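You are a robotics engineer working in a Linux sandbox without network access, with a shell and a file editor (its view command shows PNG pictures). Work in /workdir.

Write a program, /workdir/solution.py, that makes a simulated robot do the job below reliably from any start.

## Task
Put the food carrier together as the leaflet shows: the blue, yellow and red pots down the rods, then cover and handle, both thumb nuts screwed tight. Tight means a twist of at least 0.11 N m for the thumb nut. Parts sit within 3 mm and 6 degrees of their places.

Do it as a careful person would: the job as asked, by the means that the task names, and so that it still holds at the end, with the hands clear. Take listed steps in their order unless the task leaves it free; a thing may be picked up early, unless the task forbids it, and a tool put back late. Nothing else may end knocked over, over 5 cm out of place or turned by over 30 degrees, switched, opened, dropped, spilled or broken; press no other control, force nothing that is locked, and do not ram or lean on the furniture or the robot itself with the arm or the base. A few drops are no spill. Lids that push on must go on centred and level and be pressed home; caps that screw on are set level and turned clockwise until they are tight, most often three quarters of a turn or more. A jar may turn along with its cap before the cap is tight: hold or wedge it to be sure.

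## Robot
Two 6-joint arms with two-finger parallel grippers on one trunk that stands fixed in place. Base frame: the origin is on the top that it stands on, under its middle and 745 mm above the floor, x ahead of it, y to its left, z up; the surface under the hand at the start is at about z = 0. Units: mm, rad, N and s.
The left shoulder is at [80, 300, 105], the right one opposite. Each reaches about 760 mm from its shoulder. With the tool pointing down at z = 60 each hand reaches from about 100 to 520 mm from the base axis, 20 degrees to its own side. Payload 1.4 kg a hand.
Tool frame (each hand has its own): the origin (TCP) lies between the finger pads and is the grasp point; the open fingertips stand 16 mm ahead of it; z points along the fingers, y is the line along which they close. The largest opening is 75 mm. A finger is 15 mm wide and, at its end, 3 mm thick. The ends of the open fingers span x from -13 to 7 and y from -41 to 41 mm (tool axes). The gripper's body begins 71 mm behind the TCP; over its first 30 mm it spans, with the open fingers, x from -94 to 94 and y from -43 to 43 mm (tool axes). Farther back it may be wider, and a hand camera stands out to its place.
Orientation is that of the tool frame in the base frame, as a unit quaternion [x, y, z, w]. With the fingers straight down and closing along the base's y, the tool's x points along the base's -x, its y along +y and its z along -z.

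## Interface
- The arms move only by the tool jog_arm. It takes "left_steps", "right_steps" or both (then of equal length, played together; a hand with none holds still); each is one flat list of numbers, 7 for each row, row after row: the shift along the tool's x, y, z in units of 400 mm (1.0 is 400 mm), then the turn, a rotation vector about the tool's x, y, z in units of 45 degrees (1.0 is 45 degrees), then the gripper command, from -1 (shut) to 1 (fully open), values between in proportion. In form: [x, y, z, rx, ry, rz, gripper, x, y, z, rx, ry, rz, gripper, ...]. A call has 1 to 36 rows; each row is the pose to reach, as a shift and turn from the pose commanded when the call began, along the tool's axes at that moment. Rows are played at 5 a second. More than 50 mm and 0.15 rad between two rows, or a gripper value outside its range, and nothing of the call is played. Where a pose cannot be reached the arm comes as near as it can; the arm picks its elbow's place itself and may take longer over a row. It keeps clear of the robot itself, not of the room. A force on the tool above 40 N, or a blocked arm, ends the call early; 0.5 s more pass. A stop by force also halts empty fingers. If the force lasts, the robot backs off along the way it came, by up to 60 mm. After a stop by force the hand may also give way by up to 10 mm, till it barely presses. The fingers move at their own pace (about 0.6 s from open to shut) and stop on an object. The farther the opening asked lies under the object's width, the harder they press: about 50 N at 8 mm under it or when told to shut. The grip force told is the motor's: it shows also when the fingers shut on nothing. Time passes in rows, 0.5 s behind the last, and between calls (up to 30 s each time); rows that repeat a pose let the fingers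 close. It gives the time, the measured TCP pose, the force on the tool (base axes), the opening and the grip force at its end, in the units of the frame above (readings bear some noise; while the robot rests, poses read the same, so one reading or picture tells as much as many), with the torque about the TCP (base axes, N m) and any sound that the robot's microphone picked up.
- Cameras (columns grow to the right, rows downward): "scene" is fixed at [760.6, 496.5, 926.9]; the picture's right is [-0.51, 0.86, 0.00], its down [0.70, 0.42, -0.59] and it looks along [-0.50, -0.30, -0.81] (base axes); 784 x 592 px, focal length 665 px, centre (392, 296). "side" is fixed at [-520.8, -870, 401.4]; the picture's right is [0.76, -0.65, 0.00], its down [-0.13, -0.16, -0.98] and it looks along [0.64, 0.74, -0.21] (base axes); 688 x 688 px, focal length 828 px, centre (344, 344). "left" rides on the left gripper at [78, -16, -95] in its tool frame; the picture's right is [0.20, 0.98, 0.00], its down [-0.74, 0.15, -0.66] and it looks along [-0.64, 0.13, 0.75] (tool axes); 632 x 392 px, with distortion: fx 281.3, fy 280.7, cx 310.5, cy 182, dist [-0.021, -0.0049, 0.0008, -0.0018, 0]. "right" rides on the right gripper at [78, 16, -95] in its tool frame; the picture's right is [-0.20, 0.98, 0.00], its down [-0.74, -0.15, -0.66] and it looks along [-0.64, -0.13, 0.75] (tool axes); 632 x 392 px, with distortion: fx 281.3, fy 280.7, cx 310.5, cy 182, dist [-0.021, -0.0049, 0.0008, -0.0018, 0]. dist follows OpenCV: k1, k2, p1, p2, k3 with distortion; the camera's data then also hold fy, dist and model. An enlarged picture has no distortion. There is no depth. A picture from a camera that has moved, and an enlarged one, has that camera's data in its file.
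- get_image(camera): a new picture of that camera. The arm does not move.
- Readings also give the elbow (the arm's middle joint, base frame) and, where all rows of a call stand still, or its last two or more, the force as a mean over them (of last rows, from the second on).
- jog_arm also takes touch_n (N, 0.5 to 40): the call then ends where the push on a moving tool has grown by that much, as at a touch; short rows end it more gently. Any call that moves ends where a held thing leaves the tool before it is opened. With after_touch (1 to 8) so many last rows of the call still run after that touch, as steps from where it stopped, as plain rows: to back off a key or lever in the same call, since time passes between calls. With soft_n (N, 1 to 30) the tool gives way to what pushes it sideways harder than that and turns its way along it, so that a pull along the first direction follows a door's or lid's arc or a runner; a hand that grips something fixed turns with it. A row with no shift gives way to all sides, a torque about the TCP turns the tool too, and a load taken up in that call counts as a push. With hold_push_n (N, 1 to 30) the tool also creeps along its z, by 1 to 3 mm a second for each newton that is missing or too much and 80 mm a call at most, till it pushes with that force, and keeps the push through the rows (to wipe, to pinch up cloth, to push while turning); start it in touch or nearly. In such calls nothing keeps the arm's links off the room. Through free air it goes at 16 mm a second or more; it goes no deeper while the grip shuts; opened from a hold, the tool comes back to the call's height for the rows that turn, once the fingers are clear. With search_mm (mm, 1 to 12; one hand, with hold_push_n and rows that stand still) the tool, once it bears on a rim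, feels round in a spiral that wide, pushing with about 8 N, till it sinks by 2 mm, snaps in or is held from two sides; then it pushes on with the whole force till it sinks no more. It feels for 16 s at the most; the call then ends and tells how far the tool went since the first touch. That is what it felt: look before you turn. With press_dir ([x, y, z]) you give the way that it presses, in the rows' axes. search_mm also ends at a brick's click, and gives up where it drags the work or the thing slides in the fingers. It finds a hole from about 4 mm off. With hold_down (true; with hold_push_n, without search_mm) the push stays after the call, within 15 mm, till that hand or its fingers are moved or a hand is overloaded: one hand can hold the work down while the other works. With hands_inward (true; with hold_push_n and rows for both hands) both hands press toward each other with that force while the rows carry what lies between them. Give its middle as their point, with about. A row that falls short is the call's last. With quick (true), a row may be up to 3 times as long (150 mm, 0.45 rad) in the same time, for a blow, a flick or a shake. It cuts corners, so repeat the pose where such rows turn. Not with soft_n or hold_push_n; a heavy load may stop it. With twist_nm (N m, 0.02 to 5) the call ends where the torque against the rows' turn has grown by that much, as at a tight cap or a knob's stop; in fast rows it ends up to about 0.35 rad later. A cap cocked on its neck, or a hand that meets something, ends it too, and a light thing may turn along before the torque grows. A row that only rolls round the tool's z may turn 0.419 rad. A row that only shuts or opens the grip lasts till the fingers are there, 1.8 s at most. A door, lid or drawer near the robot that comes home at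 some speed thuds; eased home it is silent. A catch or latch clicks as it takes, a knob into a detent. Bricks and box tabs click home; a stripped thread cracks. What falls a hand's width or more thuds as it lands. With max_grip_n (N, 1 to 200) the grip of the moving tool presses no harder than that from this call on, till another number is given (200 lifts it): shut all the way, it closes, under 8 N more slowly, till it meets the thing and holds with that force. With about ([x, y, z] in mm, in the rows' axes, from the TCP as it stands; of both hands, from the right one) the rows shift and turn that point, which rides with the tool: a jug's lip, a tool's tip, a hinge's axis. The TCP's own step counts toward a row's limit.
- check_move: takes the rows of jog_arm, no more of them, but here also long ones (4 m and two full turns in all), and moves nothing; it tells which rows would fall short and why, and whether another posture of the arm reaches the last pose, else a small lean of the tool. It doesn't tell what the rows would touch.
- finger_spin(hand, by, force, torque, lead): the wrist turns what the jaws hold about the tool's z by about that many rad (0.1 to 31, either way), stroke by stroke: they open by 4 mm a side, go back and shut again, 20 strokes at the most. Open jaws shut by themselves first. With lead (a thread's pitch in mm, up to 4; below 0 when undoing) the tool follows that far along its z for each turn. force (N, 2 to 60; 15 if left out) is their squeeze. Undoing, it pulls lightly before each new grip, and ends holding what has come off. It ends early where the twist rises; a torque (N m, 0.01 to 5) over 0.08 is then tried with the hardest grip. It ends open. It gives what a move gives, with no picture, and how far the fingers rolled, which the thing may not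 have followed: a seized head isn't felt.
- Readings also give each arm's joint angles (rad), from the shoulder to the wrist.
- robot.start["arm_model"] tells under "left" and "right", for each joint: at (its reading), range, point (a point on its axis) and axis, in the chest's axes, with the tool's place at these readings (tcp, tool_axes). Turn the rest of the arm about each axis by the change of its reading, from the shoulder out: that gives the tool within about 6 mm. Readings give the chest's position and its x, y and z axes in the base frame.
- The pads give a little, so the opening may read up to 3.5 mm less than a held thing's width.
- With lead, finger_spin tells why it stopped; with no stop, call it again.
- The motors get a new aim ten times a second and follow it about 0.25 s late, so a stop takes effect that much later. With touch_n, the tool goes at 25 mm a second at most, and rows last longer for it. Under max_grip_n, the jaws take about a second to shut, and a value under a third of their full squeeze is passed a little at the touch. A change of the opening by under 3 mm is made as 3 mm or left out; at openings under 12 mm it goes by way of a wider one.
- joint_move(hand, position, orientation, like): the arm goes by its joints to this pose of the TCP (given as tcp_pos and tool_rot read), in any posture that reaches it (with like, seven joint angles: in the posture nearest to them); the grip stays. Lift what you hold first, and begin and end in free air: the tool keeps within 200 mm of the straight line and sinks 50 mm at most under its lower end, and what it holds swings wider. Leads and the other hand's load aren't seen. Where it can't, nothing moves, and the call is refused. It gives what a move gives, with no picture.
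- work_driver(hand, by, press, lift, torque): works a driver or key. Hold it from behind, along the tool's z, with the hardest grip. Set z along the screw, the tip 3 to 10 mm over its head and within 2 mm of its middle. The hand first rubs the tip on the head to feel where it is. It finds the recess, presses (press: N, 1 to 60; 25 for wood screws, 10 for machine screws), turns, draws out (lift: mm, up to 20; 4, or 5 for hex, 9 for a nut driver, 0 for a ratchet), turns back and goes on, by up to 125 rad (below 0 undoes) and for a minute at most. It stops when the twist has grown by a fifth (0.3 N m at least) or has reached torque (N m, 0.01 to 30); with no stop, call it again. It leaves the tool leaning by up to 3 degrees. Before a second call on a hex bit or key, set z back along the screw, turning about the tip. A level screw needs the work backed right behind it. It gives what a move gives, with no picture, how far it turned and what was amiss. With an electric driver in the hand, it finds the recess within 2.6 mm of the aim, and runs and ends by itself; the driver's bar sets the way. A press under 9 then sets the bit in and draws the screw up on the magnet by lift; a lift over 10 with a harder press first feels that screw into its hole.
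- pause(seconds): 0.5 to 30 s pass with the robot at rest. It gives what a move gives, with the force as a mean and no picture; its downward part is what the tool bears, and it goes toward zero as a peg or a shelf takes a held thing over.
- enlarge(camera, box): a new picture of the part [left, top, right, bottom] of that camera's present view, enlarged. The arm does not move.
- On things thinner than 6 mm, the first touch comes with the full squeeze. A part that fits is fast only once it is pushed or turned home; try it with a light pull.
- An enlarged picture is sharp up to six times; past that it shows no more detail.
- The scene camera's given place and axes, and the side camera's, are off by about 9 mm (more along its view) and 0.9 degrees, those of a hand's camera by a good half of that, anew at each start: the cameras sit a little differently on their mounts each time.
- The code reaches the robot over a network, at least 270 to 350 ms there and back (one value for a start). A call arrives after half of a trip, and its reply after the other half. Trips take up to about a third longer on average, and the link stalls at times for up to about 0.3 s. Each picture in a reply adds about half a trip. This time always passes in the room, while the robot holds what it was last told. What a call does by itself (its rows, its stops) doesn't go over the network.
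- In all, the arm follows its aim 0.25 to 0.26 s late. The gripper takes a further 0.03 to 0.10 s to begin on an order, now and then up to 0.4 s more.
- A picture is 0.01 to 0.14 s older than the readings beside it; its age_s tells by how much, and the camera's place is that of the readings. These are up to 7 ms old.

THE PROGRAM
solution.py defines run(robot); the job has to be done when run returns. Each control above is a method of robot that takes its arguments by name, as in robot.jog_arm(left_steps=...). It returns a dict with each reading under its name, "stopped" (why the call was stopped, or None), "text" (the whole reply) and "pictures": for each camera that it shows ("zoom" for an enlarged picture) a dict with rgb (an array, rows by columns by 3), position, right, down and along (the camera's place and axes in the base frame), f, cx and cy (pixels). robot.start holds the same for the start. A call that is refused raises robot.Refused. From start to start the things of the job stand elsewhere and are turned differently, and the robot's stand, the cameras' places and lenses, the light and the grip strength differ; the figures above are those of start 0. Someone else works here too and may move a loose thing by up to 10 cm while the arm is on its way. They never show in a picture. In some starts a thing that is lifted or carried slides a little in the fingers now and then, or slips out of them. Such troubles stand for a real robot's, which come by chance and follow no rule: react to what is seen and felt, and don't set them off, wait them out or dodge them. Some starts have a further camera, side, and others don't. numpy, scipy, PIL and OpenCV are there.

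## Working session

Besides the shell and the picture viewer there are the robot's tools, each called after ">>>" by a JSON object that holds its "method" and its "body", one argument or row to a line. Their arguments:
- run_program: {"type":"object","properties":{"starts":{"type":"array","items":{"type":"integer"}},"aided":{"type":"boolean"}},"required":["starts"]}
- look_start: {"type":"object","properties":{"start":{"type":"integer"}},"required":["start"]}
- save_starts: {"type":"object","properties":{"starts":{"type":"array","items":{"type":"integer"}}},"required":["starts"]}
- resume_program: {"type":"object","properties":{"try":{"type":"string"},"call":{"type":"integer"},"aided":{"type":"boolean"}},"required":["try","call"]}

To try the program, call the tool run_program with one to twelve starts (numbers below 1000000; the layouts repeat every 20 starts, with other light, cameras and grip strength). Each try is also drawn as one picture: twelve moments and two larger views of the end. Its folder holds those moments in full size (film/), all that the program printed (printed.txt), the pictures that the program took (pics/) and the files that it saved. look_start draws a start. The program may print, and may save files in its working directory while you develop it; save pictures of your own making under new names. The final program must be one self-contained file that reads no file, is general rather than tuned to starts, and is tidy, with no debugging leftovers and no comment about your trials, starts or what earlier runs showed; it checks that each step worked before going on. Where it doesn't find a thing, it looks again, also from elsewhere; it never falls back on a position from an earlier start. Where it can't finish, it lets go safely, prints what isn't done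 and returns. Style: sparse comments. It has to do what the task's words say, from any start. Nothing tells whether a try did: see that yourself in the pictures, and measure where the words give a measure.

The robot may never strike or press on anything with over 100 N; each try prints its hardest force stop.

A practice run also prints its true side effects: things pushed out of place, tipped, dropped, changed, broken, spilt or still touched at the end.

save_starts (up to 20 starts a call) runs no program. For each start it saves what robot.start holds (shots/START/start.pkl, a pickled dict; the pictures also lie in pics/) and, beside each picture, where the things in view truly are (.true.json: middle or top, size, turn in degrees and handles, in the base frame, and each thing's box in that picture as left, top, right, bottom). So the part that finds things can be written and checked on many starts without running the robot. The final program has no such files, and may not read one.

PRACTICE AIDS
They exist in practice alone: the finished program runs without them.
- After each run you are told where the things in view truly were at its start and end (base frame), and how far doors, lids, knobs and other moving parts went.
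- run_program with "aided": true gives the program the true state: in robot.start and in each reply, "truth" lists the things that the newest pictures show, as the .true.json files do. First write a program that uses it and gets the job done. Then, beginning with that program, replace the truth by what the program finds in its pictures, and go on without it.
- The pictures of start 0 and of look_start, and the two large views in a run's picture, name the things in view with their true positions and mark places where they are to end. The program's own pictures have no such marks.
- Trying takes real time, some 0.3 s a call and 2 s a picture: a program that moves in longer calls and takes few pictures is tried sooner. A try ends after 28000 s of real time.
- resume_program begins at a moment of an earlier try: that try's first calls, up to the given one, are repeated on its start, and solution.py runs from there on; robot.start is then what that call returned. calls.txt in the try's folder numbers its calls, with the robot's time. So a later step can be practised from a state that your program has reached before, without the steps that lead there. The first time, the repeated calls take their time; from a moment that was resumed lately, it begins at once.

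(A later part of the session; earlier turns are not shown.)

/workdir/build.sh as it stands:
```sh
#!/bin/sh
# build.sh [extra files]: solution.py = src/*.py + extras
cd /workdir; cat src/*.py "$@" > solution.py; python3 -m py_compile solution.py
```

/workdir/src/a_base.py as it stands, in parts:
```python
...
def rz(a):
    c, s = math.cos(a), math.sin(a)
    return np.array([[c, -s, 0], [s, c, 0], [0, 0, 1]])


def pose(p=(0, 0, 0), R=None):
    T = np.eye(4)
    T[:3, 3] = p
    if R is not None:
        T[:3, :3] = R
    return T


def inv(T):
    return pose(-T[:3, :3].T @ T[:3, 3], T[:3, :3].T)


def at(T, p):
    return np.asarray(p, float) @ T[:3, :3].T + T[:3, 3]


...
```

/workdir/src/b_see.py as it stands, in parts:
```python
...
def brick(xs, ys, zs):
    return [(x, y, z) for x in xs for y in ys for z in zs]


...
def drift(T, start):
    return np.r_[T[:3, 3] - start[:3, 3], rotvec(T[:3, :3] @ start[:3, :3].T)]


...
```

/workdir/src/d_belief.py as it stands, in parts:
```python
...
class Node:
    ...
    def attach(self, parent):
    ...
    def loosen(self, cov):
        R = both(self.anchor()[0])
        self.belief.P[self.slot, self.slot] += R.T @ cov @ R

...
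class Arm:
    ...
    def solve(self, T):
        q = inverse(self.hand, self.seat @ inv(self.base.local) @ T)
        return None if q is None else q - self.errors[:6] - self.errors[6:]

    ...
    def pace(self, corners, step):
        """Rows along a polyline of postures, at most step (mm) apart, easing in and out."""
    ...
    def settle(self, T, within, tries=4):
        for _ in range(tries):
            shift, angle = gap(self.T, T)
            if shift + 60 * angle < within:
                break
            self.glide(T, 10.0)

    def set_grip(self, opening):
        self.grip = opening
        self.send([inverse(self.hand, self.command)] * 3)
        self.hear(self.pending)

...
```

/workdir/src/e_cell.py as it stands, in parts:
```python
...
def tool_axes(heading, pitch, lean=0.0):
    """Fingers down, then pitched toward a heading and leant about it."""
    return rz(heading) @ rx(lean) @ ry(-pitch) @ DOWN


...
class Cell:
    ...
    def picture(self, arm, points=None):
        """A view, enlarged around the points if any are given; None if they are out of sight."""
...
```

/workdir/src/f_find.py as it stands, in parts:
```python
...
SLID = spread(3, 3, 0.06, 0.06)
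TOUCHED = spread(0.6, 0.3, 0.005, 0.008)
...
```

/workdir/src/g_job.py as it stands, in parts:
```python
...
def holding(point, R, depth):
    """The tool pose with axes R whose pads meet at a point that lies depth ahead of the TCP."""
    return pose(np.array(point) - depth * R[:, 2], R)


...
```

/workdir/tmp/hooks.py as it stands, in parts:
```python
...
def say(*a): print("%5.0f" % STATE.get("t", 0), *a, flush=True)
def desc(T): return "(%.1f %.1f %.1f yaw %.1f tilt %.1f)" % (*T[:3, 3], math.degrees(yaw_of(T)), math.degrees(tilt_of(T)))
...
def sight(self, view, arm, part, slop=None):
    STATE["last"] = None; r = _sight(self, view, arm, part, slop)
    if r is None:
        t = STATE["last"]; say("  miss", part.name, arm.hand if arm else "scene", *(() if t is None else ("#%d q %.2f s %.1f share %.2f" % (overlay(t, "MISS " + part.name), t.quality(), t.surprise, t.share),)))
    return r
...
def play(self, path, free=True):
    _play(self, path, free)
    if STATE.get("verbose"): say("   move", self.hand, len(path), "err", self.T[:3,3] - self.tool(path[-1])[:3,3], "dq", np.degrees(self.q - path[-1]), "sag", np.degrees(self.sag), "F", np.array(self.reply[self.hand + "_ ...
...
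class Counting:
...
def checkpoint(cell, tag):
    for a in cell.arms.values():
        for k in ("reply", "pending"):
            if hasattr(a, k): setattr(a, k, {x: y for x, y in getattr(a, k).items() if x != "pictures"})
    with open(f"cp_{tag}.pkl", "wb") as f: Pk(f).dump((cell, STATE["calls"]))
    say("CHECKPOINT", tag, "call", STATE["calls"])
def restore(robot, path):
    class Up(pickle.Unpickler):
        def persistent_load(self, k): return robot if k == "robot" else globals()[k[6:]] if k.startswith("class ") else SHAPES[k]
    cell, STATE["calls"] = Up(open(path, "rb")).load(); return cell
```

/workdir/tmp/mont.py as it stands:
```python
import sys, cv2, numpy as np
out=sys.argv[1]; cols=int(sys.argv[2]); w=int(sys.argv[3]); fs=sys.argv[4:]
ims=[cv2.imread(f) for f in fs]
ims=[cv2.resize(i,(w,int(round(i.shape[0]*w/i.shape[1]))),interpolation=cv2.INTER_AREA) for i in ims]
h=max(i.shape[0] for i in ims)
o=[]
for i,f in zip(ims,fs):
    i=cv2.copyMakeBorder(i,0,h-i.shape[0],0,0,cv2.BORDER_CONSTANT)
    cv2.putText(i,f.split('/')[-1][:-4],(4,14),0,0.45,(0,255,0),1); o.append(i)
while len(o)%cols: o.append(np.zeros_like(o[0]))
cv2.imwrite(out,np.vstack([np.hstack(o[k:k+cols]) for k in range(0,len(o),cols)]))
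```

>>> {"method": "resume_program", "body": {
  "try": "015_start0",
  "call": 339
}}

```text
start 0: the program ran to its end; ended at 738 s after 92 calls; force stops 0; side effects: tiffin nut0 is still touched; picture: runs/017_start0/film.png
truly, at the start (base frame, mm): carrier frame middle [389.0, 76.0, 76.0], turned 127.0 degrees; blue enamel pot middle [320.0, -133.0, 27.0], turned 0.0 degrees; yellow enamel pot middle [308.0, 550.0, 27.0], turned 0.0 degrees; red enamel pot middle [307.0, 400.0, 27.0], turned 0.0 degrees; enamel cover middle [320.0, -283.0, 20.0], turned 0.0 degrees; carrying handle middle [442.0, 475.0, 32.0], turned -90.0 degrees; thumb nut middle [452.0, -148.0, 13.0], turned -90.0 degrees; thumb nut middle [452.0, -228.0, 13.0], turned -90.0 degrees; cover tray middle [355.0, -208.0, 6.0], turned -90.0 degrees; pot tray middle [342.0, 475.0, 6.0], turned -90.0 degrees; food carrier leaflet middle [605.0, 127.0, 133.0], turned -90.0 degrees; linen tray middle [505.0, -203.0, -157.0], turned -90.0 degrees; brown carton front bottom flap middle [86.0, 237.0, -161.0], turned to 0.0 degrees (shut 90.0, open 0.0)
truly, at the end (base frame, mm): carrier frame middle [389.0, 76.0, 76.0], turned 127.0 degrees; blue enamel pot middle [389.0, 75.0, 28.0], turned -53.0 degrees; yellow enamel pot middle [389.0, 75.0, 68.0], turned -53.0 degrees; red enamel pot middle [390.0, 76.0, 108.0], turned -53.0 degrees; enamel cover middle [389.0, 76.0, 138.0], turned 127.0 degrees; carrying handle middle [388.0, 77.0, 164.0], turned 126.0 degrees; thumb nut middle [346.0, 134.0, 152.0], turned 153.0 degrees; thumb nut middle [452.0, -228.0, 13.0], turned -90.0 degrees; food carrier leaflet middle [605.0, 127.0, 133.0], turned -90.0 degrees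; cover tray middle [355.0, -208.0, 6.0], turned -90.0 degrees; pot tray middle [342.0, 475.0, 6.0], turned -90.0 degrees; brown carton front bottom flap middle [86.0, 237.0, -161.0], turned to 0.0 degrees (shut 90.0, open 0.0)
truly, parts that move: brown carton front bottom flap turns from 90 (shut) to 0 (open) degrees: 0 at the start, 0 to 0 on the way, 0 at the end
 q 0.75 s 2.3 sh 0.60 d [ 0.3  -2.12 -0.86] 3.4 (346.8 131.9 144.1 yaw -33.6 tilt 0.2)
  723 NUT (72.9 -0.1 144.6 yaw -158.7 tilt 0.4) frame (388.9 71.8 -0.2 yaw 125.1 tilt 0.2)
  726   see handle left #193 q 0.70 s 2.9 sh 0.35 d [ 0.51  1.63 -0.4 ] 1.4 (389.2 73.0 136.9 yaw -53.8 tilt 0.5)
  726   see cover left #194 q 0.74 s 1.4 sh 0.40 d [0.05 0.23 0.25] 0.3 (389.9 73.8 123.1 yaw 126.7 tilt 0.3)
  726   miss frame left #195 q 0.52 s 1.2 share 0.03
  726   see second thumb nut left #196 q 0.79 s 1.6 sh 1.00 d [0.6  0.41 0.66] 0.4 (346.7 132.1 144.3 yaw -32.5 tilt 0.2)
  726   see handle right #197 q 0.73 s 2.6 sh 0.95 d [-0.3   0.98  0.43] 0.1 (389.0 73.9 137.3 yaw -53.6 tilt 0.4)
  726   see cover right #198 q 0.79 s 0.9 sh 0.60 d [ 1.04 -0.33 -0.51] 0.2 (390.3 73.8 123.3 yaw 126.9 tilt 0.2)
  726   see frame right #199 q 0.71 s 1.5 sh 0.19 d [ 0.16  0.2  -0.06] 0.4 (389.9 72.9 -0.4 yaw 126.7 tilt 0.4)
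  726   see second thumb nut right #200 q 0.75 s 1.0 sh 0.99 d [-0.38 -0.6  -0.1 ] 0.3 (347.0 131.6 144.1 yaw -32.8 tilt 0.1)
  726 NUT (71.9 -0.4 145.0 yaw -159.6 tilt 0.5) frame (389.9 72.8 -0.4 yaw 126.8 tilt 0.4)
  734    move left 26 err [-1.33  0.95  0.44] dq [-0.05 -0.24  0.16  0.22 -0.07 -0.11] sag [-0.14  0.31 -0.41  0.25  0.04 -0.26] F [-3.5  2.  -2. ] 34.6
  734   see handle left #201 q 0.75 s 3.9 sh 0.71 d [-0.37  1.91  0.35] 0.6 (390.0 73.8 136.9 yaw -53.8 tilt 0.4)
  734   see cover left #202 q 0.75 s 0.4 sh 0.48 d [ 0.57 -1.44 -0.12] 0.7 (391.1 73.1 123.0 yaw 127.2 tilt 0.3)
  734   see frame left #203 q 0.63 s 1.1 sh 0.16 d [-0.54  0.26  0.28] 0.1 (390.4 72.1 -0.5 yaw 127.1 tilt 0.3)
  734   see second thumb nut left #204 q 0.79 s 1.0 sh 1.00 d [-0.07  0.05  0.02] 0.4 (346.9 130.4 144.1 yaw -32.3 tilt 0.2)
  734 NUT (72.0 -0.2 144.9 yaw -159.5 tilt 0.4) frame (390.3 72.1 -0.5 yaw 127.1 tilt 0.3)
  737    gripped F [-1.8  1.5 -0.1] M [-0.09 -0.11  0.02] gap 24.8 20.2
  737   see handle left #205 q 0.78 s 0.8 sh 0.74 d [-0.69  1.94 -0.15] 1.1 (389.4 74.2 136.9 yaw -54.1 tilt 0.3)
  737   see cover left #206 q 0.77 s 0.9 sh 0.50 d [ 1.18 -1.53 -0.39] 1.1 (391.0 73.5 122.9 yaw 127.3 tilt 0.2)
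  737   see frame left #207 q 0.71 s 0.7 sh 0.15 d [-0.24  0.08  0.03] 0.1 (390.4 72.6 -0.7 yaw 127.1 tilt 0.3)
  737   see second thumb nut left #208 q 0.80 s 1.2 sh 0.68 d [0.16 0.21 0.22] 0.4 (347.1 130.7 143.8 yaw 89.4 tilt 0.3)
  737 NUT (71.8 -0.3 144.8 yaw -37.7 tilt 0.4) frame (390.3 72.6 -0.7 yaw 127.1 tilt 0.3)
  737 CHECKPOINT stroke7 call 431
```

```bash
cd /workdir && grep -E "NUT|down|move|turned|gripped|SOUND|!!" runs/017_start0/printed.txt | cut -c1-160
```

```text
    0 NUT (71.6 -0.3 152.1 yaw -37.0 tilt 0.1) frame (390.4 73.8 -0.2 yaw 126.8 tilt 0.3)
  555    move left 6 err [-1.17 -0.28  2.74] dq [-0.12 -0.19 -0.43  0.53  0.1  -0.02] sag [-0.17 -0.17 -0.29 -0.01 -0.18 -0.23] F [ 0.2 -0.8  1.2] 24.8
  555    down 145 F [ 0.2 -0.8  1.2] M [0.09 0.09 0.03] gap 24.8 50.1
  555 NUT (72.3 -0.0 147.3 yaw -37.4 tilt 0.4) frame (389.7 73.3 0.1 yaw 126.8 tilt 0.3)
  564    move left 30 err [-0.77  0.73  1.73] dq [ 0.   -0.53  0.21 -0.15 -0.19 -0.45] sag [-0.17 -0.17 -0.29 -0.01 -0.18 -0.23] F [ 0.1  0.5 -0.7] 24.8
  564    turned F [ 0.1  0.5 -0.7] M [ 0.08  0.14 -0.01] gap 24.8 50.2
  564 NUT (72.2 2.6 146.5 yaw -154.1 tilt 0.1) frame (388.8 72.5 0.1 yaw 123.6 tilt 0.2)
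  567 NUT (71.7 -0.4 146.9 yaw -154.7 tilt 0.2) frame (389.1 72.8 -0.2 yaw 126.9 tilt 0.2)
  575    move left 26 err [0.55 0.12 2.37] dq [-0.06 -0.26 -0.14 -0.03 -0.28 -0.  ] sag [-0.14 -0.04 -0.22  0.01 -0.04 -0.23] F [-1.3  1.  -1.1] 35.0
  575 NUT (72.1 -0.5 146.9 yaw -154.5 tilt 0.3) frame (390.1 72.2 -0.4 yaw 127.1 tilt 0.2)
  577    move left 2 err [-0.87 -0.75  1.28] dq [-0.18 -0.3   0.07 -0.03  0.02 -0.12] sag [-0.05  0.11 -0.22  0.02 -0.05 -0.17] F [-1.4  1.  -0.1] 35.0
  579    move left 2 err [-0.59 -0.39  0.77] dq [-0.08 -0.16  0.01  0.04  0.06 -0.12] sag [-0.01  0.19 -0.22  0.02 -0.05 -0.11] F [-1.1  1.3 -0.9] 35.0
  580    gripped F [-1.5 -1.  -0.8] M [ 0.04 -0.08 -0.01] gap 23.8 15.2
  580 NUT (72.1 -0.7 147.0 yaw -37.6 tilt 0.5) frame (390.6 72.2 -0.3 yaw 127.1 tilt 0.3)
  588    move left 29 err [-0.51  0.12  1.46] dq [-0.01 -0.09 -0.23  0.26 -0.02 -0.24] sag [-0.01  0.19 -0.22  0.02 -0.05 -0.11] F [0.2 0.7 0.4] 23.8
  588    turned F [0.2 0.7 0.4] M [-0.03 -0.16 -0.06] gap 23.8 14.5
  588 NUT (72.0 -0.2 146.8 yaw -157.3 tilt 0.5) frame (389.8 73.1 -0.3 yaw 126.7 tilt 0.3)
  592 NUT (71.7 -0.6 146.8 yaw -157.5 tilt 0.3) frame (389.7 73.0 -0.3 yaw 126.9 tilt 0.3)
  599    move left 26 err [ 0.55  0.72 -0.13] dq [ 0.03  0.25 -0.24  0.26 -0.25 -0.02] sag [-0.03  0.07 -0.1  -0.11  0.08 -0.1 ] F [-0.8  1.  -1. ] 34.6
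  599 NUT (72.0 -0.5 146.7 yaw -157.4 tilt 0.4) frame (390.2 72.2 -0.4 yaw 127.2 tilt 0.3)
  602    move left 2 err [-0.07  0.32 -0.71] dq [ 0.08  0.12 -0.01  0.09  0.09  0.03] sag [-0.03  0.01 -0.1  -0.15  0.08 -0.1 ] F [ 0.6 -1.3  1.3] 34.6
  603    gripped F [0.4 0.  0.5] M [-0.01  0.04  0.  ] gap 25.1 24.8
  603 NUT (72.0 -0.6 146.5 yaw -37.6 tilt 0.4) frame (390.3 72.7 -0.3 yaw 127.1 tilt 0.2)
  611    move left 29 err [-0.03  0.84  1.55] dq [ 0.05 -0.32  0.01 -0.09 -0.23 -0.59] sag [-0.03  0.01 -0.1  -0.15  0.08 -0.1 ] F [-3.6 -0.8 -0.4] 24.8
  611    turned F [-3.6 -0.8 -0.4] M [0.11 0.15 0.07] gap 24.8 24.1
  611 NUT (71.9 5.4 146.6 yaw -152.6 tilt 0.4) frame (390.0 73.2 -0.5 yaw 122.4 tilt 0.4)
  614 NUT (71.9 -0.9 146.7 yaw -153.3 tilt 0.3) frame (389.0 71.9 -0.5 yaw 125.6 tilt 0.3)
  622    move left 25 err [ 0.43 -0.92 -0.38] dq [-0.07 -0.05  0.17 -0.39  0.02  0.13] sag [ 0.01  0.03 -0.19  0.05  0.07 -0.16] F [-1.3  1.4 -0.8] 35.0
  622 NUT (72.0 -0.8 146.6 yaw -153.1 tilt 0.4) frame (390.4 74.1 -0.4 yaw 127.2 tilt 0.3)
  625    move left 2 err [ 1.   -0.64 -0.5 ] dq [ 0.02  0.15 -0.03 -0.24  0.01  0.09] sag [-0.   -0.04 -0.19  0.17  0.07 -0.21] F [-1.   0.2 -0.9] 35.0
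  626    gripped F [ 1.5 -2.3  1.1] M [ 0.15  0.05 -0.02] gap 25.1 24.5
  626 NUT (72.1 -0.5 146.4 yaw -37.3 tilt 0.6) frame (390.5 74.2 -0.3 yaw 127.0 tilt 0.3)
  634    move left 29 err [0.05 0.85 1.35] dq [ 0.13  0.17 -0.53  0.58 -0.03 -0.04] sag [-0.   -0.04 -0.19  0.17  0.07 -0.21] F [-2.2  0.5 -0.1] 24.8
  634    turned F [-2.2  0.5 -0.1] M [-0.02 -0.02  0.06] gap 24.8 24.1
  634 NUT (72.2 4.9 146.1 yaw -153.2 tilt 0.3) frame (389.9 73.4 -0.5 yaw 122.5 tilt 0.3)
  637 NUT (71.7 -0.6 146.2 yaw -153.4 tilt 0.6) frame (389.8 73.4 -0.5 yaw 127.0 tilt 0.3)
  645    move left 26 err [-0.32  1.2   0.76] dq [ 0.16 -0.11 -0.07  0.25  0.05 -0.01] sag [-0.08  0.01 -0.15  0.04  0.04 -0.2 ] F [ 0.5 -0.5 -0.4] 35.0
  645 NUT (72.0 -0.5 146.2 yaw -152.9 tilt 0.3) frame (390.2 72.3 -0.4 yaw 127.1 tilt 0.3)
  648    gripped F [-0.7  1.   0.6] M [-0.03 -0.02  0.  ] gap 23.8 14.0
  648 NUT (72.0 -0.5 146.0 yaw -37.4 tilt 0.5) frame (390.4 72.7 -0.5 yaw 127.1 tilt 0.3)
  656    move left 29 err [-0.49  0.52  1.67] dq [ 0.08 -0.42  0.13 -0.1   0.03 -0.28] sag [-0.08  0.01 -0.15  0.04  0.04 -0.2 ] F [-3.   0.9 -0.4] 23.8
  656    turned F [-3.   0.9 -0.4] M [ 0.01 -0.02  0.02] gap 23.8 14.3
  656 NUT (72.6 -0.1 145.5 yaw -155.6 tilt 0.1) frame (388.8 72.2 -0.4 yaw 125.2 tilt 0.2)
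  658 NUT (71.8 -0.4 145.9 yaw -156.3 tilt 0.2) frame (389.8 72.9 -0.6 yaw 126.8 tilt 0.3)
  666    move left 25 err [ 0.67  0.47 -0.06] dq [ 0.2  -0.24  0.3  -0.42  0.13  0.07] sag [-0.18  0.13 -0.3   0.25 -0.02 -0.24] F [-1.4  1.5 -2.1] 34.6
  666 NUT (72.0 -0.3 145.9 yaw -155.9 tilt 0.2) frame (390.1 72.2 -0.6 yaw 127.0 tilt 0.3)
  669    move left 2 err [0.49 0.85 0.3 ] dq [ 0.11 -0.14  0.13 -0.15 -0.12  0.08] sag [-0.23  0.2  -0.37  0.33  0.04 -0.24] F [ 0.6 -0.3  1. ] 34.6
  670    gripped F [-0.3  2.1  0.1] M [-0.07 -0.01 -0.03] gap 25.1 24.8
  670 NUT (72.0 -0.4 145.8 yaw -37.1 tilt 0.4) frame (390.2 71.9 -0.5 yaw 127.0 tilt 0.3)
  678    move left 29 err [-0.01  1.33  1.62] dq [-0.03 -0.21 -0.21  0.14 -0.57 -0.73] sag [-0.23  0.2  -0.37  0.33  0.04 -0.24] F [-2.8  0.1  0.1] 24.8
  678    turned F [-2.8  0.1  0.1] M [0.16 0.11 0.03] gap 24.8 24.1
  678 NUT (72.7 -0.0 145.2 yaw -155.5 tilt 0.3) frame (388.5 71.7 -0.4 yaw 125.0 tilt 0.2)
  682 NUT (71.9 -0.4 145.6 yaw -156.0 tilt 0.4) frame (389.7 72.9 -0.7 yaw 126.9 tilt 0.4)
  690    move left 25 err [-0.01 -0.28  0.67] dq [ 0.    0.3  -0.53  0.46  0.1   0.16] sag [-0.23  0.06 -0.1   0.09 -0.01 -0.32] F [ 1.1 -0.5  0.8] 35.0
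  690 NUT (72.0 -0.3 145.6 yaw -155.9 tilt 0.4) frame (390.1 72.0 -0.7 yaw 127.0 tilt 0.4)
  692    gripped F [-0.5  1.4  0.8] M [-0.04  0.   -0.01] gap 25.1 24.4
  692 NUT (72.0 -0.7 145.3 yaw -37.4 tilt 0.5) frame (390.4 71.9 -0.5 yaw 127.0 tilt 0.4)
  700    move left 29 err [-0.09  0.5   1.8 ] dq [-0.17 -0.21 -0.24  0.15 -0.52 -0.33] sag [-0.23  0.06 -0.1   0.09 -0.01 -0.32] F [-3.9  0.   0.9] 24.8
  700    turned F [-3.9  0.   0.9] M [-0.04 -0.21  0.03] gap 24.8 24.8
  700 NUT (72.0 0.0 145.3 yaw -157.4 tilt 0.6) frame (389.7 73.0 -0.6 yaw 126.7 tilt 0.4)
  703 NUT (71.5 5.0 145.4 yaw -159.8 tilt 0.7) frame (390.1 72.7 -0.6 yaw 122.4 tilt 0.5)
  711    move left 25 err [-0.46 -0.56  0.19] dq [-0.19 -0.25  0.3  -0.26 -0.14 -0.11] sag [-0.14  0.18 -0.25  0.23  0.06 -0.26] F [-2.7  3.5 -3.5] 35.0
  711 NUT (72.0 1.4 145.8 yaw -159.1 tilt 1.3) frame (390.0 72.8 -0.5 yaw 127.0 tilt 0.2)
  714    move left 3 err [ 0.33 -0.24 -0.44] dq [ 0.06 -0.05  0.15 -0.27  0.12  0.1 ] sag [-0.17  0.18 -0.33  0.36  0.   -0.32] F [-1.3  2.1 -2.7] 35.0
  715    gripped F [-1.2  2.4 -0.4] M [-0.1  -0.04  0.02] gap 23.8 14.6
  715 NUT (72.0 1.5 145.9 yaw -33.6 tilt 0.7) frame (390.2 73.1 -0.4 yaw 127.0 tilt 0.2)
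  723    move left 30 err [-0.72  1.98  1.64] dq [ 0.03 -0.13 -0.34  0.57 -0.53 -0.3 ] sag [-0.17  0.18 -0.33  0.36  0.   -0.32] F [-2.7 -0.6  0.1] 23.8
  723    turned F [-2.7 -0.6  0.1] M [ 0.04 -0.11  0.04] gap 23.8 14.8
  723 NUT (72.9 -0.1 144.6 yaw -158.7 tilt 0.4) frame (388.9 71.8 -0.2 yaw 125.1 tilt 0.2)
  726 NUT (71.9 -0.4 145.0 yaw -159.6 tilt 0.5) frame (389.9 72.8 -0.4 yaw 126.8 tilt 0.4)
  734    move left 26 err [-1.33  0.95  0.44] dq [-0.05 -0.24  0.16  0.22 -0.07 -0.11] sag [-0.14  0.31 -0.41  0.25  0.04 -0.26] F [-3.5  2.  -2. ] 34.6
  734 NUT (72.0 -0.2 144.9 yaw -159.5 tilt 0.4) frame (390.3 72.1 -0.5 yaw 127.1 tilt 0.3)
  737    gripped F [-1.8  1.5 -0.1] M [-0.09 -0.11  0.02] gap 24.8 20.2
  737 NUT (71.8 -0.3 144.8 yaw -37.7 tilt 0.4) frame (390.3 72.6 -0.7 yaw 127.1 tilt 0.3)
```

```bash
cd /workdir
cat > tmp/exp.py <<'EOF'
def nut_grasp(heading, pitch):
    return holding([0, 0, 11], tool_axes(heading, pitch), 16 - (9 - 8 * math.sin(pitch)) / math.cos(pitch))
def show(arm, tag):
    r = arm.reply; say("  ", tag, "F", np.array(r[arm.hand + "_wrist_force"]), "M", np.array(r[arm.hand + "_torque"]), "gap", arm.opening, r[arm.hand + "_grasp_force"])
def run(robot):
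    STATE["verbose"] = False
    robot = Counting(robot)
    cell = restore(robot, "/workdir/runs/017_start0/cp_stroke7.pkl")
    arm = cell.arms["left"]; watcher = cell.arms["right"]; nut = arm.load; pitch = math.radians(32); h0, ahead = cell.extra
    say([t for t in robot.start.get("truth", []) if "nut" in str(t)])
    def see(eyes=(watcher,)):
        box = at(cell.frame.T, brick((-90, 90), (-40, 40), (125, 195)))
        for eye in eyes:
            v = cell.picture(eye, box)
            for p in (cell.handle, cell.cover, cell.frame, nut): cell.sight(v, eye, p, SLID if p is nut else None)
        say("NUT", desc(inv(cell.frame.T) @ nut.T), "frame", desc(cell.frame.T))
        say("TRUE", [{k: v for k, v in t.items() if k != "box"} for t in STATE["reply"].get("truth", []) if "nut" in str(t)])
    def place(z, h): return pose(at(cell.frame.T, [72, 0, z]), rz(h - ahead)) @ inv(nut.local)
    z = 144.5
    for k in range(12):
        if z > 142.2:
            path = [arm.solve(place(z - 0.5, h)) for h in np.linspace(h0, h0 - 2.1, 15)[1:]]
            arm.play(arm.pace([arm.q] + path, 30.0), free=False); show(arm, "turned")
        else:
            if "near" not in STATE: STATE["near"] = 1; cell.zz = z; checkpoint(cell, "near")
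            for h in np.linspace(h0, h0 - 2.1, 15)[1:]:
                T = place(z - 0.5, h)
                arm.play(arm.pace([arm.q, arm.solve(T)], 15.0), free=False); lag = math.degrees(drift(arm.T, T)[5])
                show(arm, "h %.0f lag %.1f" % (math.degrees(h0 - h), lag))
                if lag > 3: 
                    cell.frame.loosen(TOUCHED * 4); see(); STATE["hit"] = STATE.get("hit", 0) + 1
                    if STATE["hit"] > 3: return
        z -= 0.333
        arm.load = None; nut.attach(cell.frame); arm.set_grip(35); nut.loosen(TOUCHED); cell.frame.loosen(TOUCHED); see()
        path = [arm.solve(pose(at(cell.frame.T, [72, 0, z])) @ nut_grasp(h, pitch)) for h in np.linspace(h0 - 2.1, h0, 12)[1:]]
        arm.play(arm.pace([arm.q] + path, 35.0)); see((arm,))
        arm.settle(pose(at(cell.frame.T, [72, 0, z])) @ nut_grasp(h0, pitch), 1.5)
        arm.set_grip(0); show(arm, "gripped")
        nut.local = inv(cell.frame.T) @ pose(nut.T[:3, 3], rz(h0 - ahead)); nut.attach(arm); arm.load = nut; nut.loosen(TOUCHED)
EOF
./build.sh tmp/hooks.py tmp/exp.py
```

```text
(no output)
```

>>> {"method": "resume_program", "body": {
  "try": "017_start0",
  "call": 431,
  "aided": true
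}}

```text
start 0: the program ran to its end; ended at 1116 s after 151 calls; force stops 0; side effects: tiffin nut0 is still touched; picture: runs/018_start0/film.png
truly, at the start (base frame, mm): carrier frame middle [389.0, 76.0, 76.0], turned 127.0 degrees; blue enamel pot middle [320.0, -133.0, 27.0], turned 0.0 degrees; yellow enamel pot middle [308.0, 550.0, 27.0], turned 0.0 degrees; red enamel pot middle [307.0, 400.0, 27.0], turned 0.0 degrees; enamel cover middle [320.0, -283.0, 20.0], turned 0.0 degrees; carrying handle middle [442.0, 475.0, 32.0], turned -90.0 degrees; thumb nut middle [452.0, -148.0, 13.0], turned -90.0 degrees; thumb nut middle [452.0, -228.0, 13.0], turned -90.0 degrees; cover tray middle [355.0, -208.0, 6.0], turned -90.0 degrees; pot tray middle [342.0, 475.0, 6.0], turned -90.0 degrees; food carrier leaflet middle [605.0, 127.0, 133.0], turned -90.0 degrees; linen tray middle [505.0, -203.0, -157.0], turned -90.0 degrees; brown carton front bottom flap middle [86.0, 237.0, -161.0], turned to 0.0 degrees (shut 90.0, open 0.0)
truly, at the end (base frame, mm): carrier frame middle [370.0, 71.0, 76.0], turned 88.0 degrees; blue enamel pot middle [369.0, 69.0, 27.0], turned -92.0 degrees; yellow enamel pot middle [370.0, 69.0, 67.0], turned -92.0 degrees; red enamel pot middle [370.0, 70.0, 107.0], turned -91.0 degrees; enamel cover middle [371.0, 71.0, 141.0], turned 89.0 degrees; carrying handle middle [370.0, 73.0, 168.0], turned 88.0 degrees; thumb nut middle [372.0, 143.0, 149.0], turned 176.0 degrees; thumb nut middle [452.0, -228.0, 13.0], turned -90.0 degrees; food carrier leaflet middle [605.0, 127.0, 133.0], turned -90.0 degrees; cover tray middle [355.0, -208.0, 6.0], turned -90.0 degrees; pot tray middle [342.0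, 475.0, 6.0], turned -90.0 degrees; brown carton front bottom flap middle [86.0, 237.0, -161.0], turned to 0.0 degrees (shut 90.0, open 0.0)
truly, parts that move: brown carton front bottom flap turns from 90 (shut) to 0 (open) degrees: 0 at the start, 0 to 0 on the way, 0 at the end
07 -0.01  0.06] gap 24.8 49.6
 1063    h 9 lag 1.0 F [ 1.  -1.7  2.4] M [0.1  0.13 0.12] gap 24.8 50.5
 1066    h 17 lag 1.4 F [ 1.8 -2.5  3.7] M [-0.19  0.09  0.15] gap 24.8 50.1
 1068    h 26 lag 1.8 F [ 1.6 -1.3  2.2] M [-0.17 -0.04  0.2 ] gap 24.8 50.3
 1071    h 34 lag 2.3 F [ 2.  -1.5  0.7] M [-0.08  0.16  0.22] gap 24.8 50.6
 1074    h 43 lag 2.5 F [ 2.5 -0.6  4.5] M [-0.27  0.12  0.16] gap 24.8 50.1
 1076    h 52 lag 2.6 F [ 1.5 -0.8  0.8] M [-0.22  0.22  0.26] gap 24.8 50.7
 1079    h 60 lag 2.3 F [ 1.  -1.1  0.8] M [-0.08  0.09  0.21] gap 24.8 49.6
 1081    h 69 lag 2.8 F [-1.1 -0.3 -0.6] M [-0.22 -0.02  0.27] gap 24.8 50.3
 1084    h 77 lag 2.3 F [ 1.4  0.2 -1. ] M [-0.06  0.29  0.22] gap 24.8 50.1
 1087    h 86 lag 2.1 F [ 0.5 -0.4 -0.9] M [-0.06  0.26  0.18] gap 24.8 50.0
 1089    h 95 lag 1.9 F [ 1.  -1.5  0.1] M [-0.09  0.17  0.25] gap 24.8 50.0
 1092    h 103 lag 1.5 F [ 2.7 -1.   0.4] M [-0.18  0.11  0.21] gap 24.8 49.8
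 1094    h 112 lag 1.1 F [-0.5 -0.9 -0.8] M [-0.1   0.13  0.26] gap 24.8 50.1
 1097    h 120 lag 0.5 F [ 1.2 -0.1  0.3] M [-0.04  0.12  0.03] gap 24.1 50.3
 1099   miss handle right #88 q 0.35 s 4.6 share 0.91
 1099   miss cover right #89 q 0.14 s 2.2 share 0.60
 1099   miss frame right #90 q 0.53 s 2.3 share 0.21
 1099   see second thumb nut right #91 q 0.78 s 3.2 sh 0.83 d [ 2.19 -3.76 -0.48] 0.6 (363.0 132.6 139.6 yaw -30.3 tilt 1.7)
 1099 NUT (61.0 -8.0 140.3 yaw -153.3 tilt 1.3) frame (390.0 75.1 0.2 yaw 123.0 tilt 0.9)
 1099 TRUE [{'name': 'thumb nut', 'centre': [360.0, 132.0, 149.0], 'size': [26.0, 26.0, 16.0], 'yaw': -168.0, 'tilt': 0, 'foot_top_z': [140.0, 157.0]}, {'name': 'thumb nut', 'centre': [452.0, -228.0, 13.0], 'size': [26.0, 26.0, 16.0], 'yaw': -90.0, 'tilt': 0, 'foot_top_z': [5.0, 21.0]}]
 1106   miss handle left #92 q 0.23 s 2.9 share 0.61
 1106   miss cover left #93 q 0.17 s 2.9 share 0.52
 1106   miss frame left #94 q 0.37 s 2.0 share 0.19
 1106   see second thumb nut left #95 q 0.76 s 2.1 sh 0.71 d [-0.37 -1.39  1.16] 0.6 (362.4 131.5 140.1 yaw -30.1 tilt 1.2)
 1106 NUT (60.8 -7.3 140.5 yaw -153.2 tilt 0.8) frame (389.9 74.9 0.3 yaw 123.2 tilt 0.7)
 1106 TRUE [{'name': 'thumb nut', 'centre': [360.0, 132.0, 149.0], 'size': [26.0, 26.0, 16.0], 'yaw': -168.0, 'tilt': 0, 'foot_top_z': [140.0, 157.0]}, {'name': 'thumb nut', 'centre': [452.0, -228.0, 13.0], 'size': [26.0, 26.0, 16.0], 'yaw': -90.0, 'tilt': 0, 'foot_top_z': [5.0, 21.0]}]
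 1116    gripped F [-0.5 -0.9  0. ] M [-0.14 -0.03  0.01] gap 0.0 36.4
```

```bash
cd /workdir && grep -E "NUT|TRUE|turned|gripped|SOUND|!!| h |CHECK" runs/018_start0/printed.txt | sed -e "s/'size': \[26.0, 26.0, 16.0\], //; s/}, {.*//" | cut -c1-150; rm -f tmp/a.png; r=runs/018_start0; python3 tmp/mont.py tmp/a.png 2 632 $r/o088.jpg $r/film/11*
```

```text
  744    turned F [-2.6 -0.4 -0.1] M [ 0.05 -0.17  0.05] gap 24.4 19.1
  746 NUT (71.6 -0.9 144.6 yaw -159.5 tilt 0.6) frame (390.2 73.2 -0.1 yaw 126.6 tilt 0.6)
  746 TRUE [{'name': 'thumb nut', 'centre': [346.0, 134.0, 152.0], 'yaw': 31.0, 'tilt': 0, 'foot_top_z': [144.0, 160.0]
  753 NUT (70.7 1.0 145.0 yaw -158.9 tilt 0.5) frame (390.4 73.7 -0.3 yaw 126.4 tilt 0.5)
  753 TRUE [{'name': 'thumb nut', 'centre': [346.0, 134.0, 152.0], 'yaw': 31.0, 'tilt': 0, 'foot_top_z': [144.0, 160.0]
  757    gripped F [-1.6  1.2 -0.8] M [0.07 0.05 0.  ] gap 24.8 49.9
  764    turned F [-2.9  0.5  0. ] M [-0.11 -0.2   0.01] gap 24.8 49.5
  765 NUT (70.8 0.4 144.6 yaw -157.6 tilt 0.4) frame (390.3 73.6 -0.1 yaw 126.3 tilt 0.5)
  765 TRUE [{'name': 'thumb nut', 'centre': [346.0, 134.0, 151.0], 'yaw': -89.0, 'tilt': 0, 'foot_top_z': [143.0, 159.0]
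  773 NUT (70.8 1.0 144.7 yaw -157.7 tilt 0.6) frame (390.5 73.8 -0.3 yaw 126.1 tilt 0.5)
  773 TRUE [{'name': 'thumb nut', 'centre': [346.0, 134.0, 151.0], 'yaw': -89.0, 'tilt': 0, 'foot_top_z': [143.0, 159.0]
  775    gripped F [-0.3  1.3 -0.5] M [-0.03  0.    0.01] gap 23.8 49.4
  782    turned F [-1.9 -0.3 -1.1] M [-0.05 -0.16 -0.04] gap 23.4 49.7
  784 NUT (71.3 -0.2 144.0 yaw -157.4 tilt 0.6) frame (390.1 73.8 -0.2 yaw 126.2 tilt 0.4)
  784 TRUE [{'name': 'thumb nut', 'centre': [346.0, 134.0, 151.0], 'yaw': 155.0, 'tilt': 0, 'foot_top_z': [143.0, 159.0]
  790 NUT (70.8 1.0 144.3 yaw -157.6 tilt 0.5) frame (390.2 74.0 -0.3 yaw 126.0 tilt 0.4)
  790 TRUE [{'name': 'thumb nut', 'centre': [346.0, 134.0, 151.0], 'yaw': 155.0, 'tilt': 0, 'foot_top_z': [143.0, 159.0]
  793    gripped F [-0.1  0.9 -0.6] M [-0.05  0.05 -0.01] gap 24.4 50.2
  800    turned F [-1.9 -0.4 -0.5] M [0.07 0.15 0.03] gap 24.1 50.5
  801 NUT (70.5 0.8 144.1 yaw -156.6 tilt 0.1) frame (390.0 73.8 -0.3 yaw 126.2 tilt 0.4)
  801 TRUE [{'name': 'thumb nut', 'centre': [346.0, 134.0, 151.0], 'yaw': 31.0, 'tilt': 0, 'foot_top_z': [143.0, 159.0]
  808 NUT (71.0 0.5 143.9 yaw -156.4 tilt 0.4) frame (389.9 73.7 -0.3 yaw 126.1 tilt 0.5)
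  808 TRUE [{'name': 'thumb nut', 'centre': [346.0, 134.0, 151.0], 'yaw': 31.0, 'tilt': 0, 'foot_top_z': [143.0, 159.0]
  815    gripped F [ 2.1 -0.7  0.6] M [ 0.03  0.07 -0.04] gap 24.8 49.8
  822    turned F [-1.9 -0.7  0. ] M [0.03 0.11 0.01] gap 24.8 49.7
  824 NUT (70.6 0.5 143.7 yaw -156.3 tilt 0.2) frame (389.9 73.6 -0.2 yaw 126.2 tilt 0.5)
  824 TRUE [{'name': 'thumb nut', 'centre': [346.0, 134.0, 150.0], 'yaw': -89.0, 'tilt': 0, 'foot_top_z': [142.0, 158.0]
  831 NUT (71.0 0.5 143.6 yaw -156.3 tilt 0.2) frame (390.0 73.7 -0.3 yaw 126.1 tilt 0.5)
  831 TRUE [{'name': 'thumb nut', 'centre': [346.0, 134.0, 150.0], 'yaw': -89.0, 'tilt': 0, 'foot_top_z': [142.0, 158.0]
  840    gripped F [0.7 0.7 0.6] M [0.02 0.03 0.01] gap 23.8 49.9
  847    turned F [-3.3  0.2 -0.2] M [-0.01  0.03  0.01] gap 23.4 49.7
  848 NUT (70.8 0.2 143.3 yaw -156.5 tilt 0.3) frame (389.8 73.6 -0.2 yaw 126.1 tilt 0.5)
  848 TRUE [{'name': 'thumb nut', 'centre': [346.0, 134.0, 150.0], 'yaw': 155.0, 'tilt': 0, 'foot_top_z': [142.0, 158.0]
  855 NUT (70.9 0.5 143.2 yaw -156.6 tilt 0.2) frame (389.8 73.8 -0.3 yaw 126.1 tilt 0.4)
  855 TRUE [{'name': 'thumb nut', 'centre': [346.0, 134.0, 150.0], 'yaw': 155.0, 'tilt': 0, 'foot_top_z': [142.0, 158.0]
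  859    gripped F [-0.8  0.3  0.2] M [ 0.11 -0.01 -0.02] gap 24.8 49.9
  866    turned F [-1.8 -0.6  1. ] M [-0.03 -0.17  0.08] gap 24.4 49.7
  868 NUT (70.7 0.5 143.0 yaw -158.2 tilt 0.3) frame (389.7 73.7 -0.3 yaw 126.1 tilt 0.5)
  868 TRUE [{'name': 'thumb nut', 'centre': [346.0, 134.0, 150.0], 'yaw': 33.0, 'tilt': 0, 'foot_top_z': [142.0, 158.0]
  875 NUT (71.0 0.5 142.8 yaw -158.5 tilt 0.2) frame (389.6 73.8 -0.2 yaw 126.0 tilt 0.4)
  875 TRUE [{'name': 'thumb nut', 'centre': [346.0, 134.0, 150.0], 'yaw': 33.0, 'tilt': 0, 'foot_top_z': [142.0, 158.0]
  877    gripped F [-0.2  1.8  0.7] M [-0.01  0.03 -0.07] gap 24.8 49.6
  877 CHECKPOINT near call 482
  880    h 9 lag 0.2 F [ 1.2 -2.9  1.6] M [0.06 0.03 0.02] gap 24.8 49.8
  882    h 17 lag 0.1 F [ 1.1 -3.5  2. ] M [0.24 0.14 0.07] gap 24.8 49.8
  885    h 26 lag 0.1 F [-0.1 -1.   0.5] M [0.09 0.06 0.  ] gap 24.8 50.5
  887    h 34 lag 0.2 F [ 0.  -1.9  1.3] M [0.06 0.03 0.08] gap 24.8 50.4
  890    h 43 lag -0.1 F [ 0.4 -0.7  0.1] M [ 0.06 -0.06  0.07] gap 24.8 49.8
  892    h 52 lag -0.1 F [-1.6 -1.   0.1] M [ 0.21 -0.05  0.05] gap 24.8 49.7
  894    h 60 lag -0.1 F [-1.8 -1.4  0.3] M [0.12 0.06 0.01] gap 24.8 49.9
  897    h 69 lag -0.1 F [ 0.1 -1.  -0.5] M [ 0.16 -0.01  0.03] gap 24.8 49.6
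  899    h 77 lag -0.1 F [-1.5  0.1  0.1] M [ 0.06 -0.12  0.01] gap 24.8 50.1
  902    h 86 lag 0.1 F [-3.1  0.3 -1.6] M [ 0.03 -0.13  0.07] gap 24.8 50.2
  904    h 95 lag 0.2 F [-2.9  0.   0.2] M [-0.09 -0.04  0.06] gap 24.8 49.9
  907    h 103 lag 0.1 F [-0.1  0.   0.6] M [ 0.02 -0.22  0.03] gap 24.8 49.9
  909    h 112 lag 0.3 F [-1.2 -0.9 -0.8] M [0.1  0.   0.05] gap 24.8 50.3
  912    h 120 lag 0.6 F [-2.3 -0.5  1.3] M [0.06 0.05 0.06] gap 24.8 50.0
  913 NUT (70.9 0.2 142.7 yaw -156.2 tilt 0.2) frame (389.5 73.7 -0.3 yaw 126.0 tilt 0.5)
  913 TRUE [{'name': 'thumb nut', 'centre': [346.0, 134.0, 150.0], 'yaw': -86.0, 'tilt': 0, 'foot_top_z': [142.0, 158.0]
  920 NUT (71.0 0.6 142.7 yaw -156.2 tilt 0.2) frame (389.6 73.8 -0.4 yaw 125.9 tilt 0.5)
  920 TRUE [{'name': 'thumb nut', 'centre': [346.0, 134.0, 150.0], 'yaw': -86.0, 'tilt': 0, 'foot_top_z': [142.0, 158.0]
  922    gripped F [0.2 1.  0.2] M [0.13 0.3  0.05] gap 23.4 50.0
  925    h 9 lag -0.3 F [ 0.5 -1.   1.3] M [0.23 0.31 0.01] gap 23.4 49.8
  928    h 17 lag -0.1 F [-0.3 -2.5  0.6] M [0.25 0.21 0.04] gap 23.4 49.7
  930    h 26 lag -0.2 F [ 0.7 -2.3  2.5] M [0.26 0.09 0.  ] gap 23.4 50.3
  932    h 34 lag -0.2 F [-1.4 -0.5  0.8] M [ 0.21  0.03 -0.06] gap 23.4 50.2
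  935    h 43 lag 0.0 F [ 0.  -0.5  1.3] M [-0.05  0.05  0.02] gap 23.4 49.9
  937    h 52 lag 0.3 F [ 2.  -1.9  3.8] M [0.05 0.1  0.05] gap 23.4 50.3
  940    h 60 lag 0.1 F [ 2.5 -3.   5.7] M [0.33 0.21 0.09] gap 23.4 50.2
  942    h 69 lag -0.0 F [-0.7 -1.3  1.1] M [ 0.31 -0.07  0.05] gap 23.4 50.3
  944    h 77 lag 0.3 F [-0.8 -0.9  0.1] M [ 0.29 -0.07  0.08] gap 23.4 50.0
  947    h 86 lag 0.0 F [-0.4 -0.8  0.2] M [ 0.15 -0.07  0.04] gap 23.4 49.7
  949    h 95 lag -0.0 F [ 0.  -1.5  0.1] M [ 0.26 -0.05  0.02] gap 23.4 49.9
  952    h 103 lag 0.1 F [-1.  -1.   0.6] M [ 0.18 -0.1   0.06] gap 23.4 49.8
  954    h 112 lag -0.1 F [-2.3  0.  -0.3] M [ 0.08 -0.13  0.02] gap 23.4 49.8
  957    h 120 lag 0.0 F [-1.  -0.8 -0.4] M [ 0.21 -0.12 -0.02] gap 23.4 50.1
  958 NUT (70.5 0.5 142.5 yaw -156.7 tilt 0.4) frame (389.4 74.1 -0.3 yaw 126.0 tilt 0.5)
  958 TRUE [{'name': 'thumb nut', 'centre': [346.0, 135.0, 149.0], 'yaw': 156.0, 'tilt': 0, 'foot_top_z': [141.0, 157.0]
  965 NUT (70.8 0.4 142.3 yaw -156.8 tilt 0.3) frame (389.5 74.2 -0.4 yaw 125.9 tilt 0.5)
  965 TRUE [{'name': 'thumb nut', 'centre': [346.0, 135.0, 149.0], 'yaw': 156.0, 'tilt': 0, 'foot_top_z': [141.0, 157.0]
  968    gripped F [0.1 1.  0. ] M [0.05 0.07 0.03] gap 24.8 50.1
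  970    h 9 lag 0.3 F [ 1.6 -3.1  4. ] M [-0.01 -0.02  0.07] gap 24.4 50.2
  973    h 17 lag 0.3 F [-0.2 -1.6  1.9] M [-0.14 -0.06  0.05] gap 24.4 50.3
  975    h 26 lag -0.3 F [ 1.1 -1.4  0.6] M [0.22 0.08 0.04] gap 24.4 50.5
  978    h 34 lag -0.4 F [-1.6  0.5  0.4] M [ 0.15 -0.04  0.01] gap 24.4 50.0
  980    h 43 lag 0.1 F [ 2.6 -3.2  2.1] M [0.29 0.05 0.04] gap 24.4 49.6
  982    h 52 lag -0.3 F [ 0.  -0.7  0.4] M [ 0.29 -0.06  0.04] gap 24.4 50.0
  985    h 60 lag -0.2 F [ 1.  -1.8  1. ] M [ 0.25 -0.04  0.11] gap 24.4 50.6
  987    h 69 lag -0.1 F [-1.8 -1.7  0.7] M [ 0.26 -0.18  0.08] gap 24.4 50.6
  990    h 77 lag 0.4 F [-2.2  0.4  0.1] M [-0.03  0.04  0.03] gap 24.4 50.1
  992    h 86 lag 0.0 F [-3.1 -0.9 -0.4] M [ 0.06 -0.21  0.09] gap 24.4 50.0
  994    h 95 lag 0.4 F [-3.4  0.5 -0.1] M [-0.03  0.03  0.07] gap 24.4 49.9
  997    h 103 lag 0.5 F [-3.1 -0.2  0. ] M [0.01 0.05 0.09] gap 24.1 50.2
 1000    h 112 lag 0.1 F [-2.1 -0.8 -0.2] M [0.03 0.03 0.02] gap 24.1 50.0
 1002    h 120 lag 0.4 F [-2.2 -2.1  0.5] M [0.06 0.1  0.04] gap 24.1 49.8
 1004 NUT (70.6 -0.1 142.2 yaw -156.2 tilt 0.3) frame (389.6 74.1 -0.3 yaw 126.0 tilt 0.5)
 1004 TRUE [{'name': 'thumb nut', 'centre': [346.0, 135.0, 149.0], 'yaw': 31.0, 'tilt': 0, 'foot_top_z': [141.0, 157.0]
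 1011 NUT (70.8 0.1 142.0 yaw -156.2 tilt 0.3) frame (389.6 74.2 -0.3 yaw 125.9 tilt 0.5)
 1011 TRUE [{'name': 'thumb nut', 'centre': [346.0, 135.0, 149.0], 'yaw': 31.0, 'tilt': 0, 'foot_top_z': [141.0, 157.0]
 1013    gripped F [ 0.5  0.4 -0.3] M [0.27 0.22 0.04] gap 24.8 50.2
 1016    h 9 lag 0.1 F [ 0.  -1.8  1.7] M [ 0.09  0.1  -0.01] gap 24.8 49.4
 1018    h 17 lag -0.0 F [-0.1 -1.9 -0.1] M [0.29 0.09 0.07] gap 24.8 50.0
 1021    h 26 lag 0.2 F [ 0.9 -1.1  2.6] M [ 0.25  0.1  -0.03] gap 24.8 49.8
 1023    h 34 lag 0.5 F [-0.7 -0.3  0. ] M [ 0.19 -0.14  0.11] gap 24.8 49.8
 1026    h 43 lag 0.4 F [ 1. -2.  1.] M [0.28 0.11 0.1 ] gap 24.8 49.9
 1028    h 52 lag 0.7 F [-0.6 -2.   0.3] M [0.23 0.04 0.16] gap 24.8 50.3
 1030    h 60 lag 0.9 F [-0.3 -1.3  0.9] M [0.19 0.05 0.18] gap 24.8 50.0
 1033    h 69 lag 0.7 F [-0.9 -1.3 -0.2] M [ 0.3  -0.08  0.17] gap 24.8 50.1
 1035    h 77 lag 1.3 F [-0.6 -0.8 -0.3] M [ 0.18 -0.03  0.18] gap 24.8 50.4
 1038    h 86 lag 1.3 F [-1.3  0.1  0.4] M [ 0.11 -0.15  0.13] gap 24.8 49.4
 1040    h 95 lag 1.6 F [-1.3  0.4 -0.7] M [0.03 0.11 0.18] gap 24.8 50.3
 1043    h 103 lag 1.7 F [-2.9  0.3 -0.8] M [0.07 0.13 0.15] gap 24.8 50.2
 1045    h 112 lag 1.0 F [-1.   0.9  0. ] M [0.07 0.09 0.03] gap 24.4 50.2
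 1048    h 120 lag 0.6 F [ 0.  -1.1  1.1] M [ 0.08 -0.34  0.06] gap 23.4 50.0
 1050 NUT (70.7 -2.7 142.1 yaw -156.2 tilt 0.8) frame (389.8 76.1 0.1 yaw 125.0 tilt 1.0)
 1050 TRUE [{'name': 'thumb nut', 'centre': [349.0, 140.0, 149.0], 'yaw': -70.0, 'tilt': 0, 'foot_top_z': [141.0, 157.0]
 1057 NUT (71.1 -1.3 141.6 yaw -156.3 tilt 0.9) frame (389.5 75.6 0.3 yaw 123.2 tilt 1.1)
 1057 TRUE [{'name': 'thumb nut', 'centre': [349.0, 140.0, 149.0], 'yaw': -70.0, 'tilt': 0, 'foot_top_z': [141.0, 157.0]
 1061    gripped F [-1.1 -0.3  0.5] M [ 0.07 -0.01  0.06] gap 24.8 49.6
 1063    h 9 lag 1.0 F [ 1.  -1.7  2.4] M [0.1  0.13 0.12] gap 24.8 50.5
 1066    h 17 lag 1.4 F [ 1.8 -2.5  3.7] M [-0.19  0.09  0.15] gap 24.8 50.1
 1068    h 26 lag 1.8 F [ 1.6 -1.3  2.2] M [-0.17 -0.04  0.2 ] gap 24.8 50.3
 1071    h 34 lag 2.3 F [ 2.  -1.5  0.7] M [-0.08  0.16  0.22] gap 24.8 50.6
 1074    h 43 lag 2.5 F [ 2.5 -0.6  4.5] M [-0.27  0.12  0.16] gap 24.8 50.1
 1076    h 52 lag 2.6 F [ 1.5 -0.8  0.8] M [-0.22  0.22  0.26] gap 24.8 50.7
 1079    h 60 lag 2.3 F [ 1.  -1.1  0.8] M [-0.08  0.09  0.21] gap 24.8 49.6
 1081    h 69 lag 2.8 F [-1.1 -0.3 -0.6] M [-0.22 -0.02  0.27] gap 24.8 50.3
 1084    h 77 lag 2.3 F [ 1.4  0.2 -1. ] M [-0.06  0.29  0.22] gap 24.8 50.1
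 1087    h 86 lag 2.1 F [ 0.5 -0.4 -0.9] M [-0.06  0.26  0.18] gap 24.8 50.0
 1089    h 95 lag 1.9 F [ 1.  -1.5  0.1] M [-0.09  0.17  0.25] gap 24.8 50.0
 1092    h 103 lag 1.5 F [ 2.7 -1.   0.4] M [-0.18  0.11  0.21] gap 24.8 49.8
 1094    h 112 lag 1.1 F [-0.5 -0.9 -0.8] M [-0.1   0.13  0.26] gap 24.8 50.1
 1097    h 120 lag 0.5 F [ 1.2 -0.1  0.3] M [-0.04  0.12  0.03] gap 24.1 50.3
 1099 NUT (61.0 -8.0 140.3 yaw -153.3 tilt 1.3) frame (390.0 75.1 0.2 yaw 123.0 tilt 0.9)
 1099 TRUE [{'name': 'thumb nut', 'centre': [360.0, 132.0, 149.0], 'yaw': -168.0, 'tilt': 0, 'foot_top_z': [140.0, 157.0]
 1106 NUT (60.8 -7.3 140.5 yaw -153.2 tilt 0.8) frame (389.9 74.9 0.3 yaw 123.2 tilt 0.7)
 1106 TRUE [{'name': 'thumb nut', 'centre': [360.0, 132.0, 149.0], 'yaw': -168.0, 'tilt': 0, 'foot_top_z': [140.0, 157.0]
 1116    gripped F [-0.5 -0.9  0. ] M [-0.14 -0.03  0.01] gap 0.0 36.4
```

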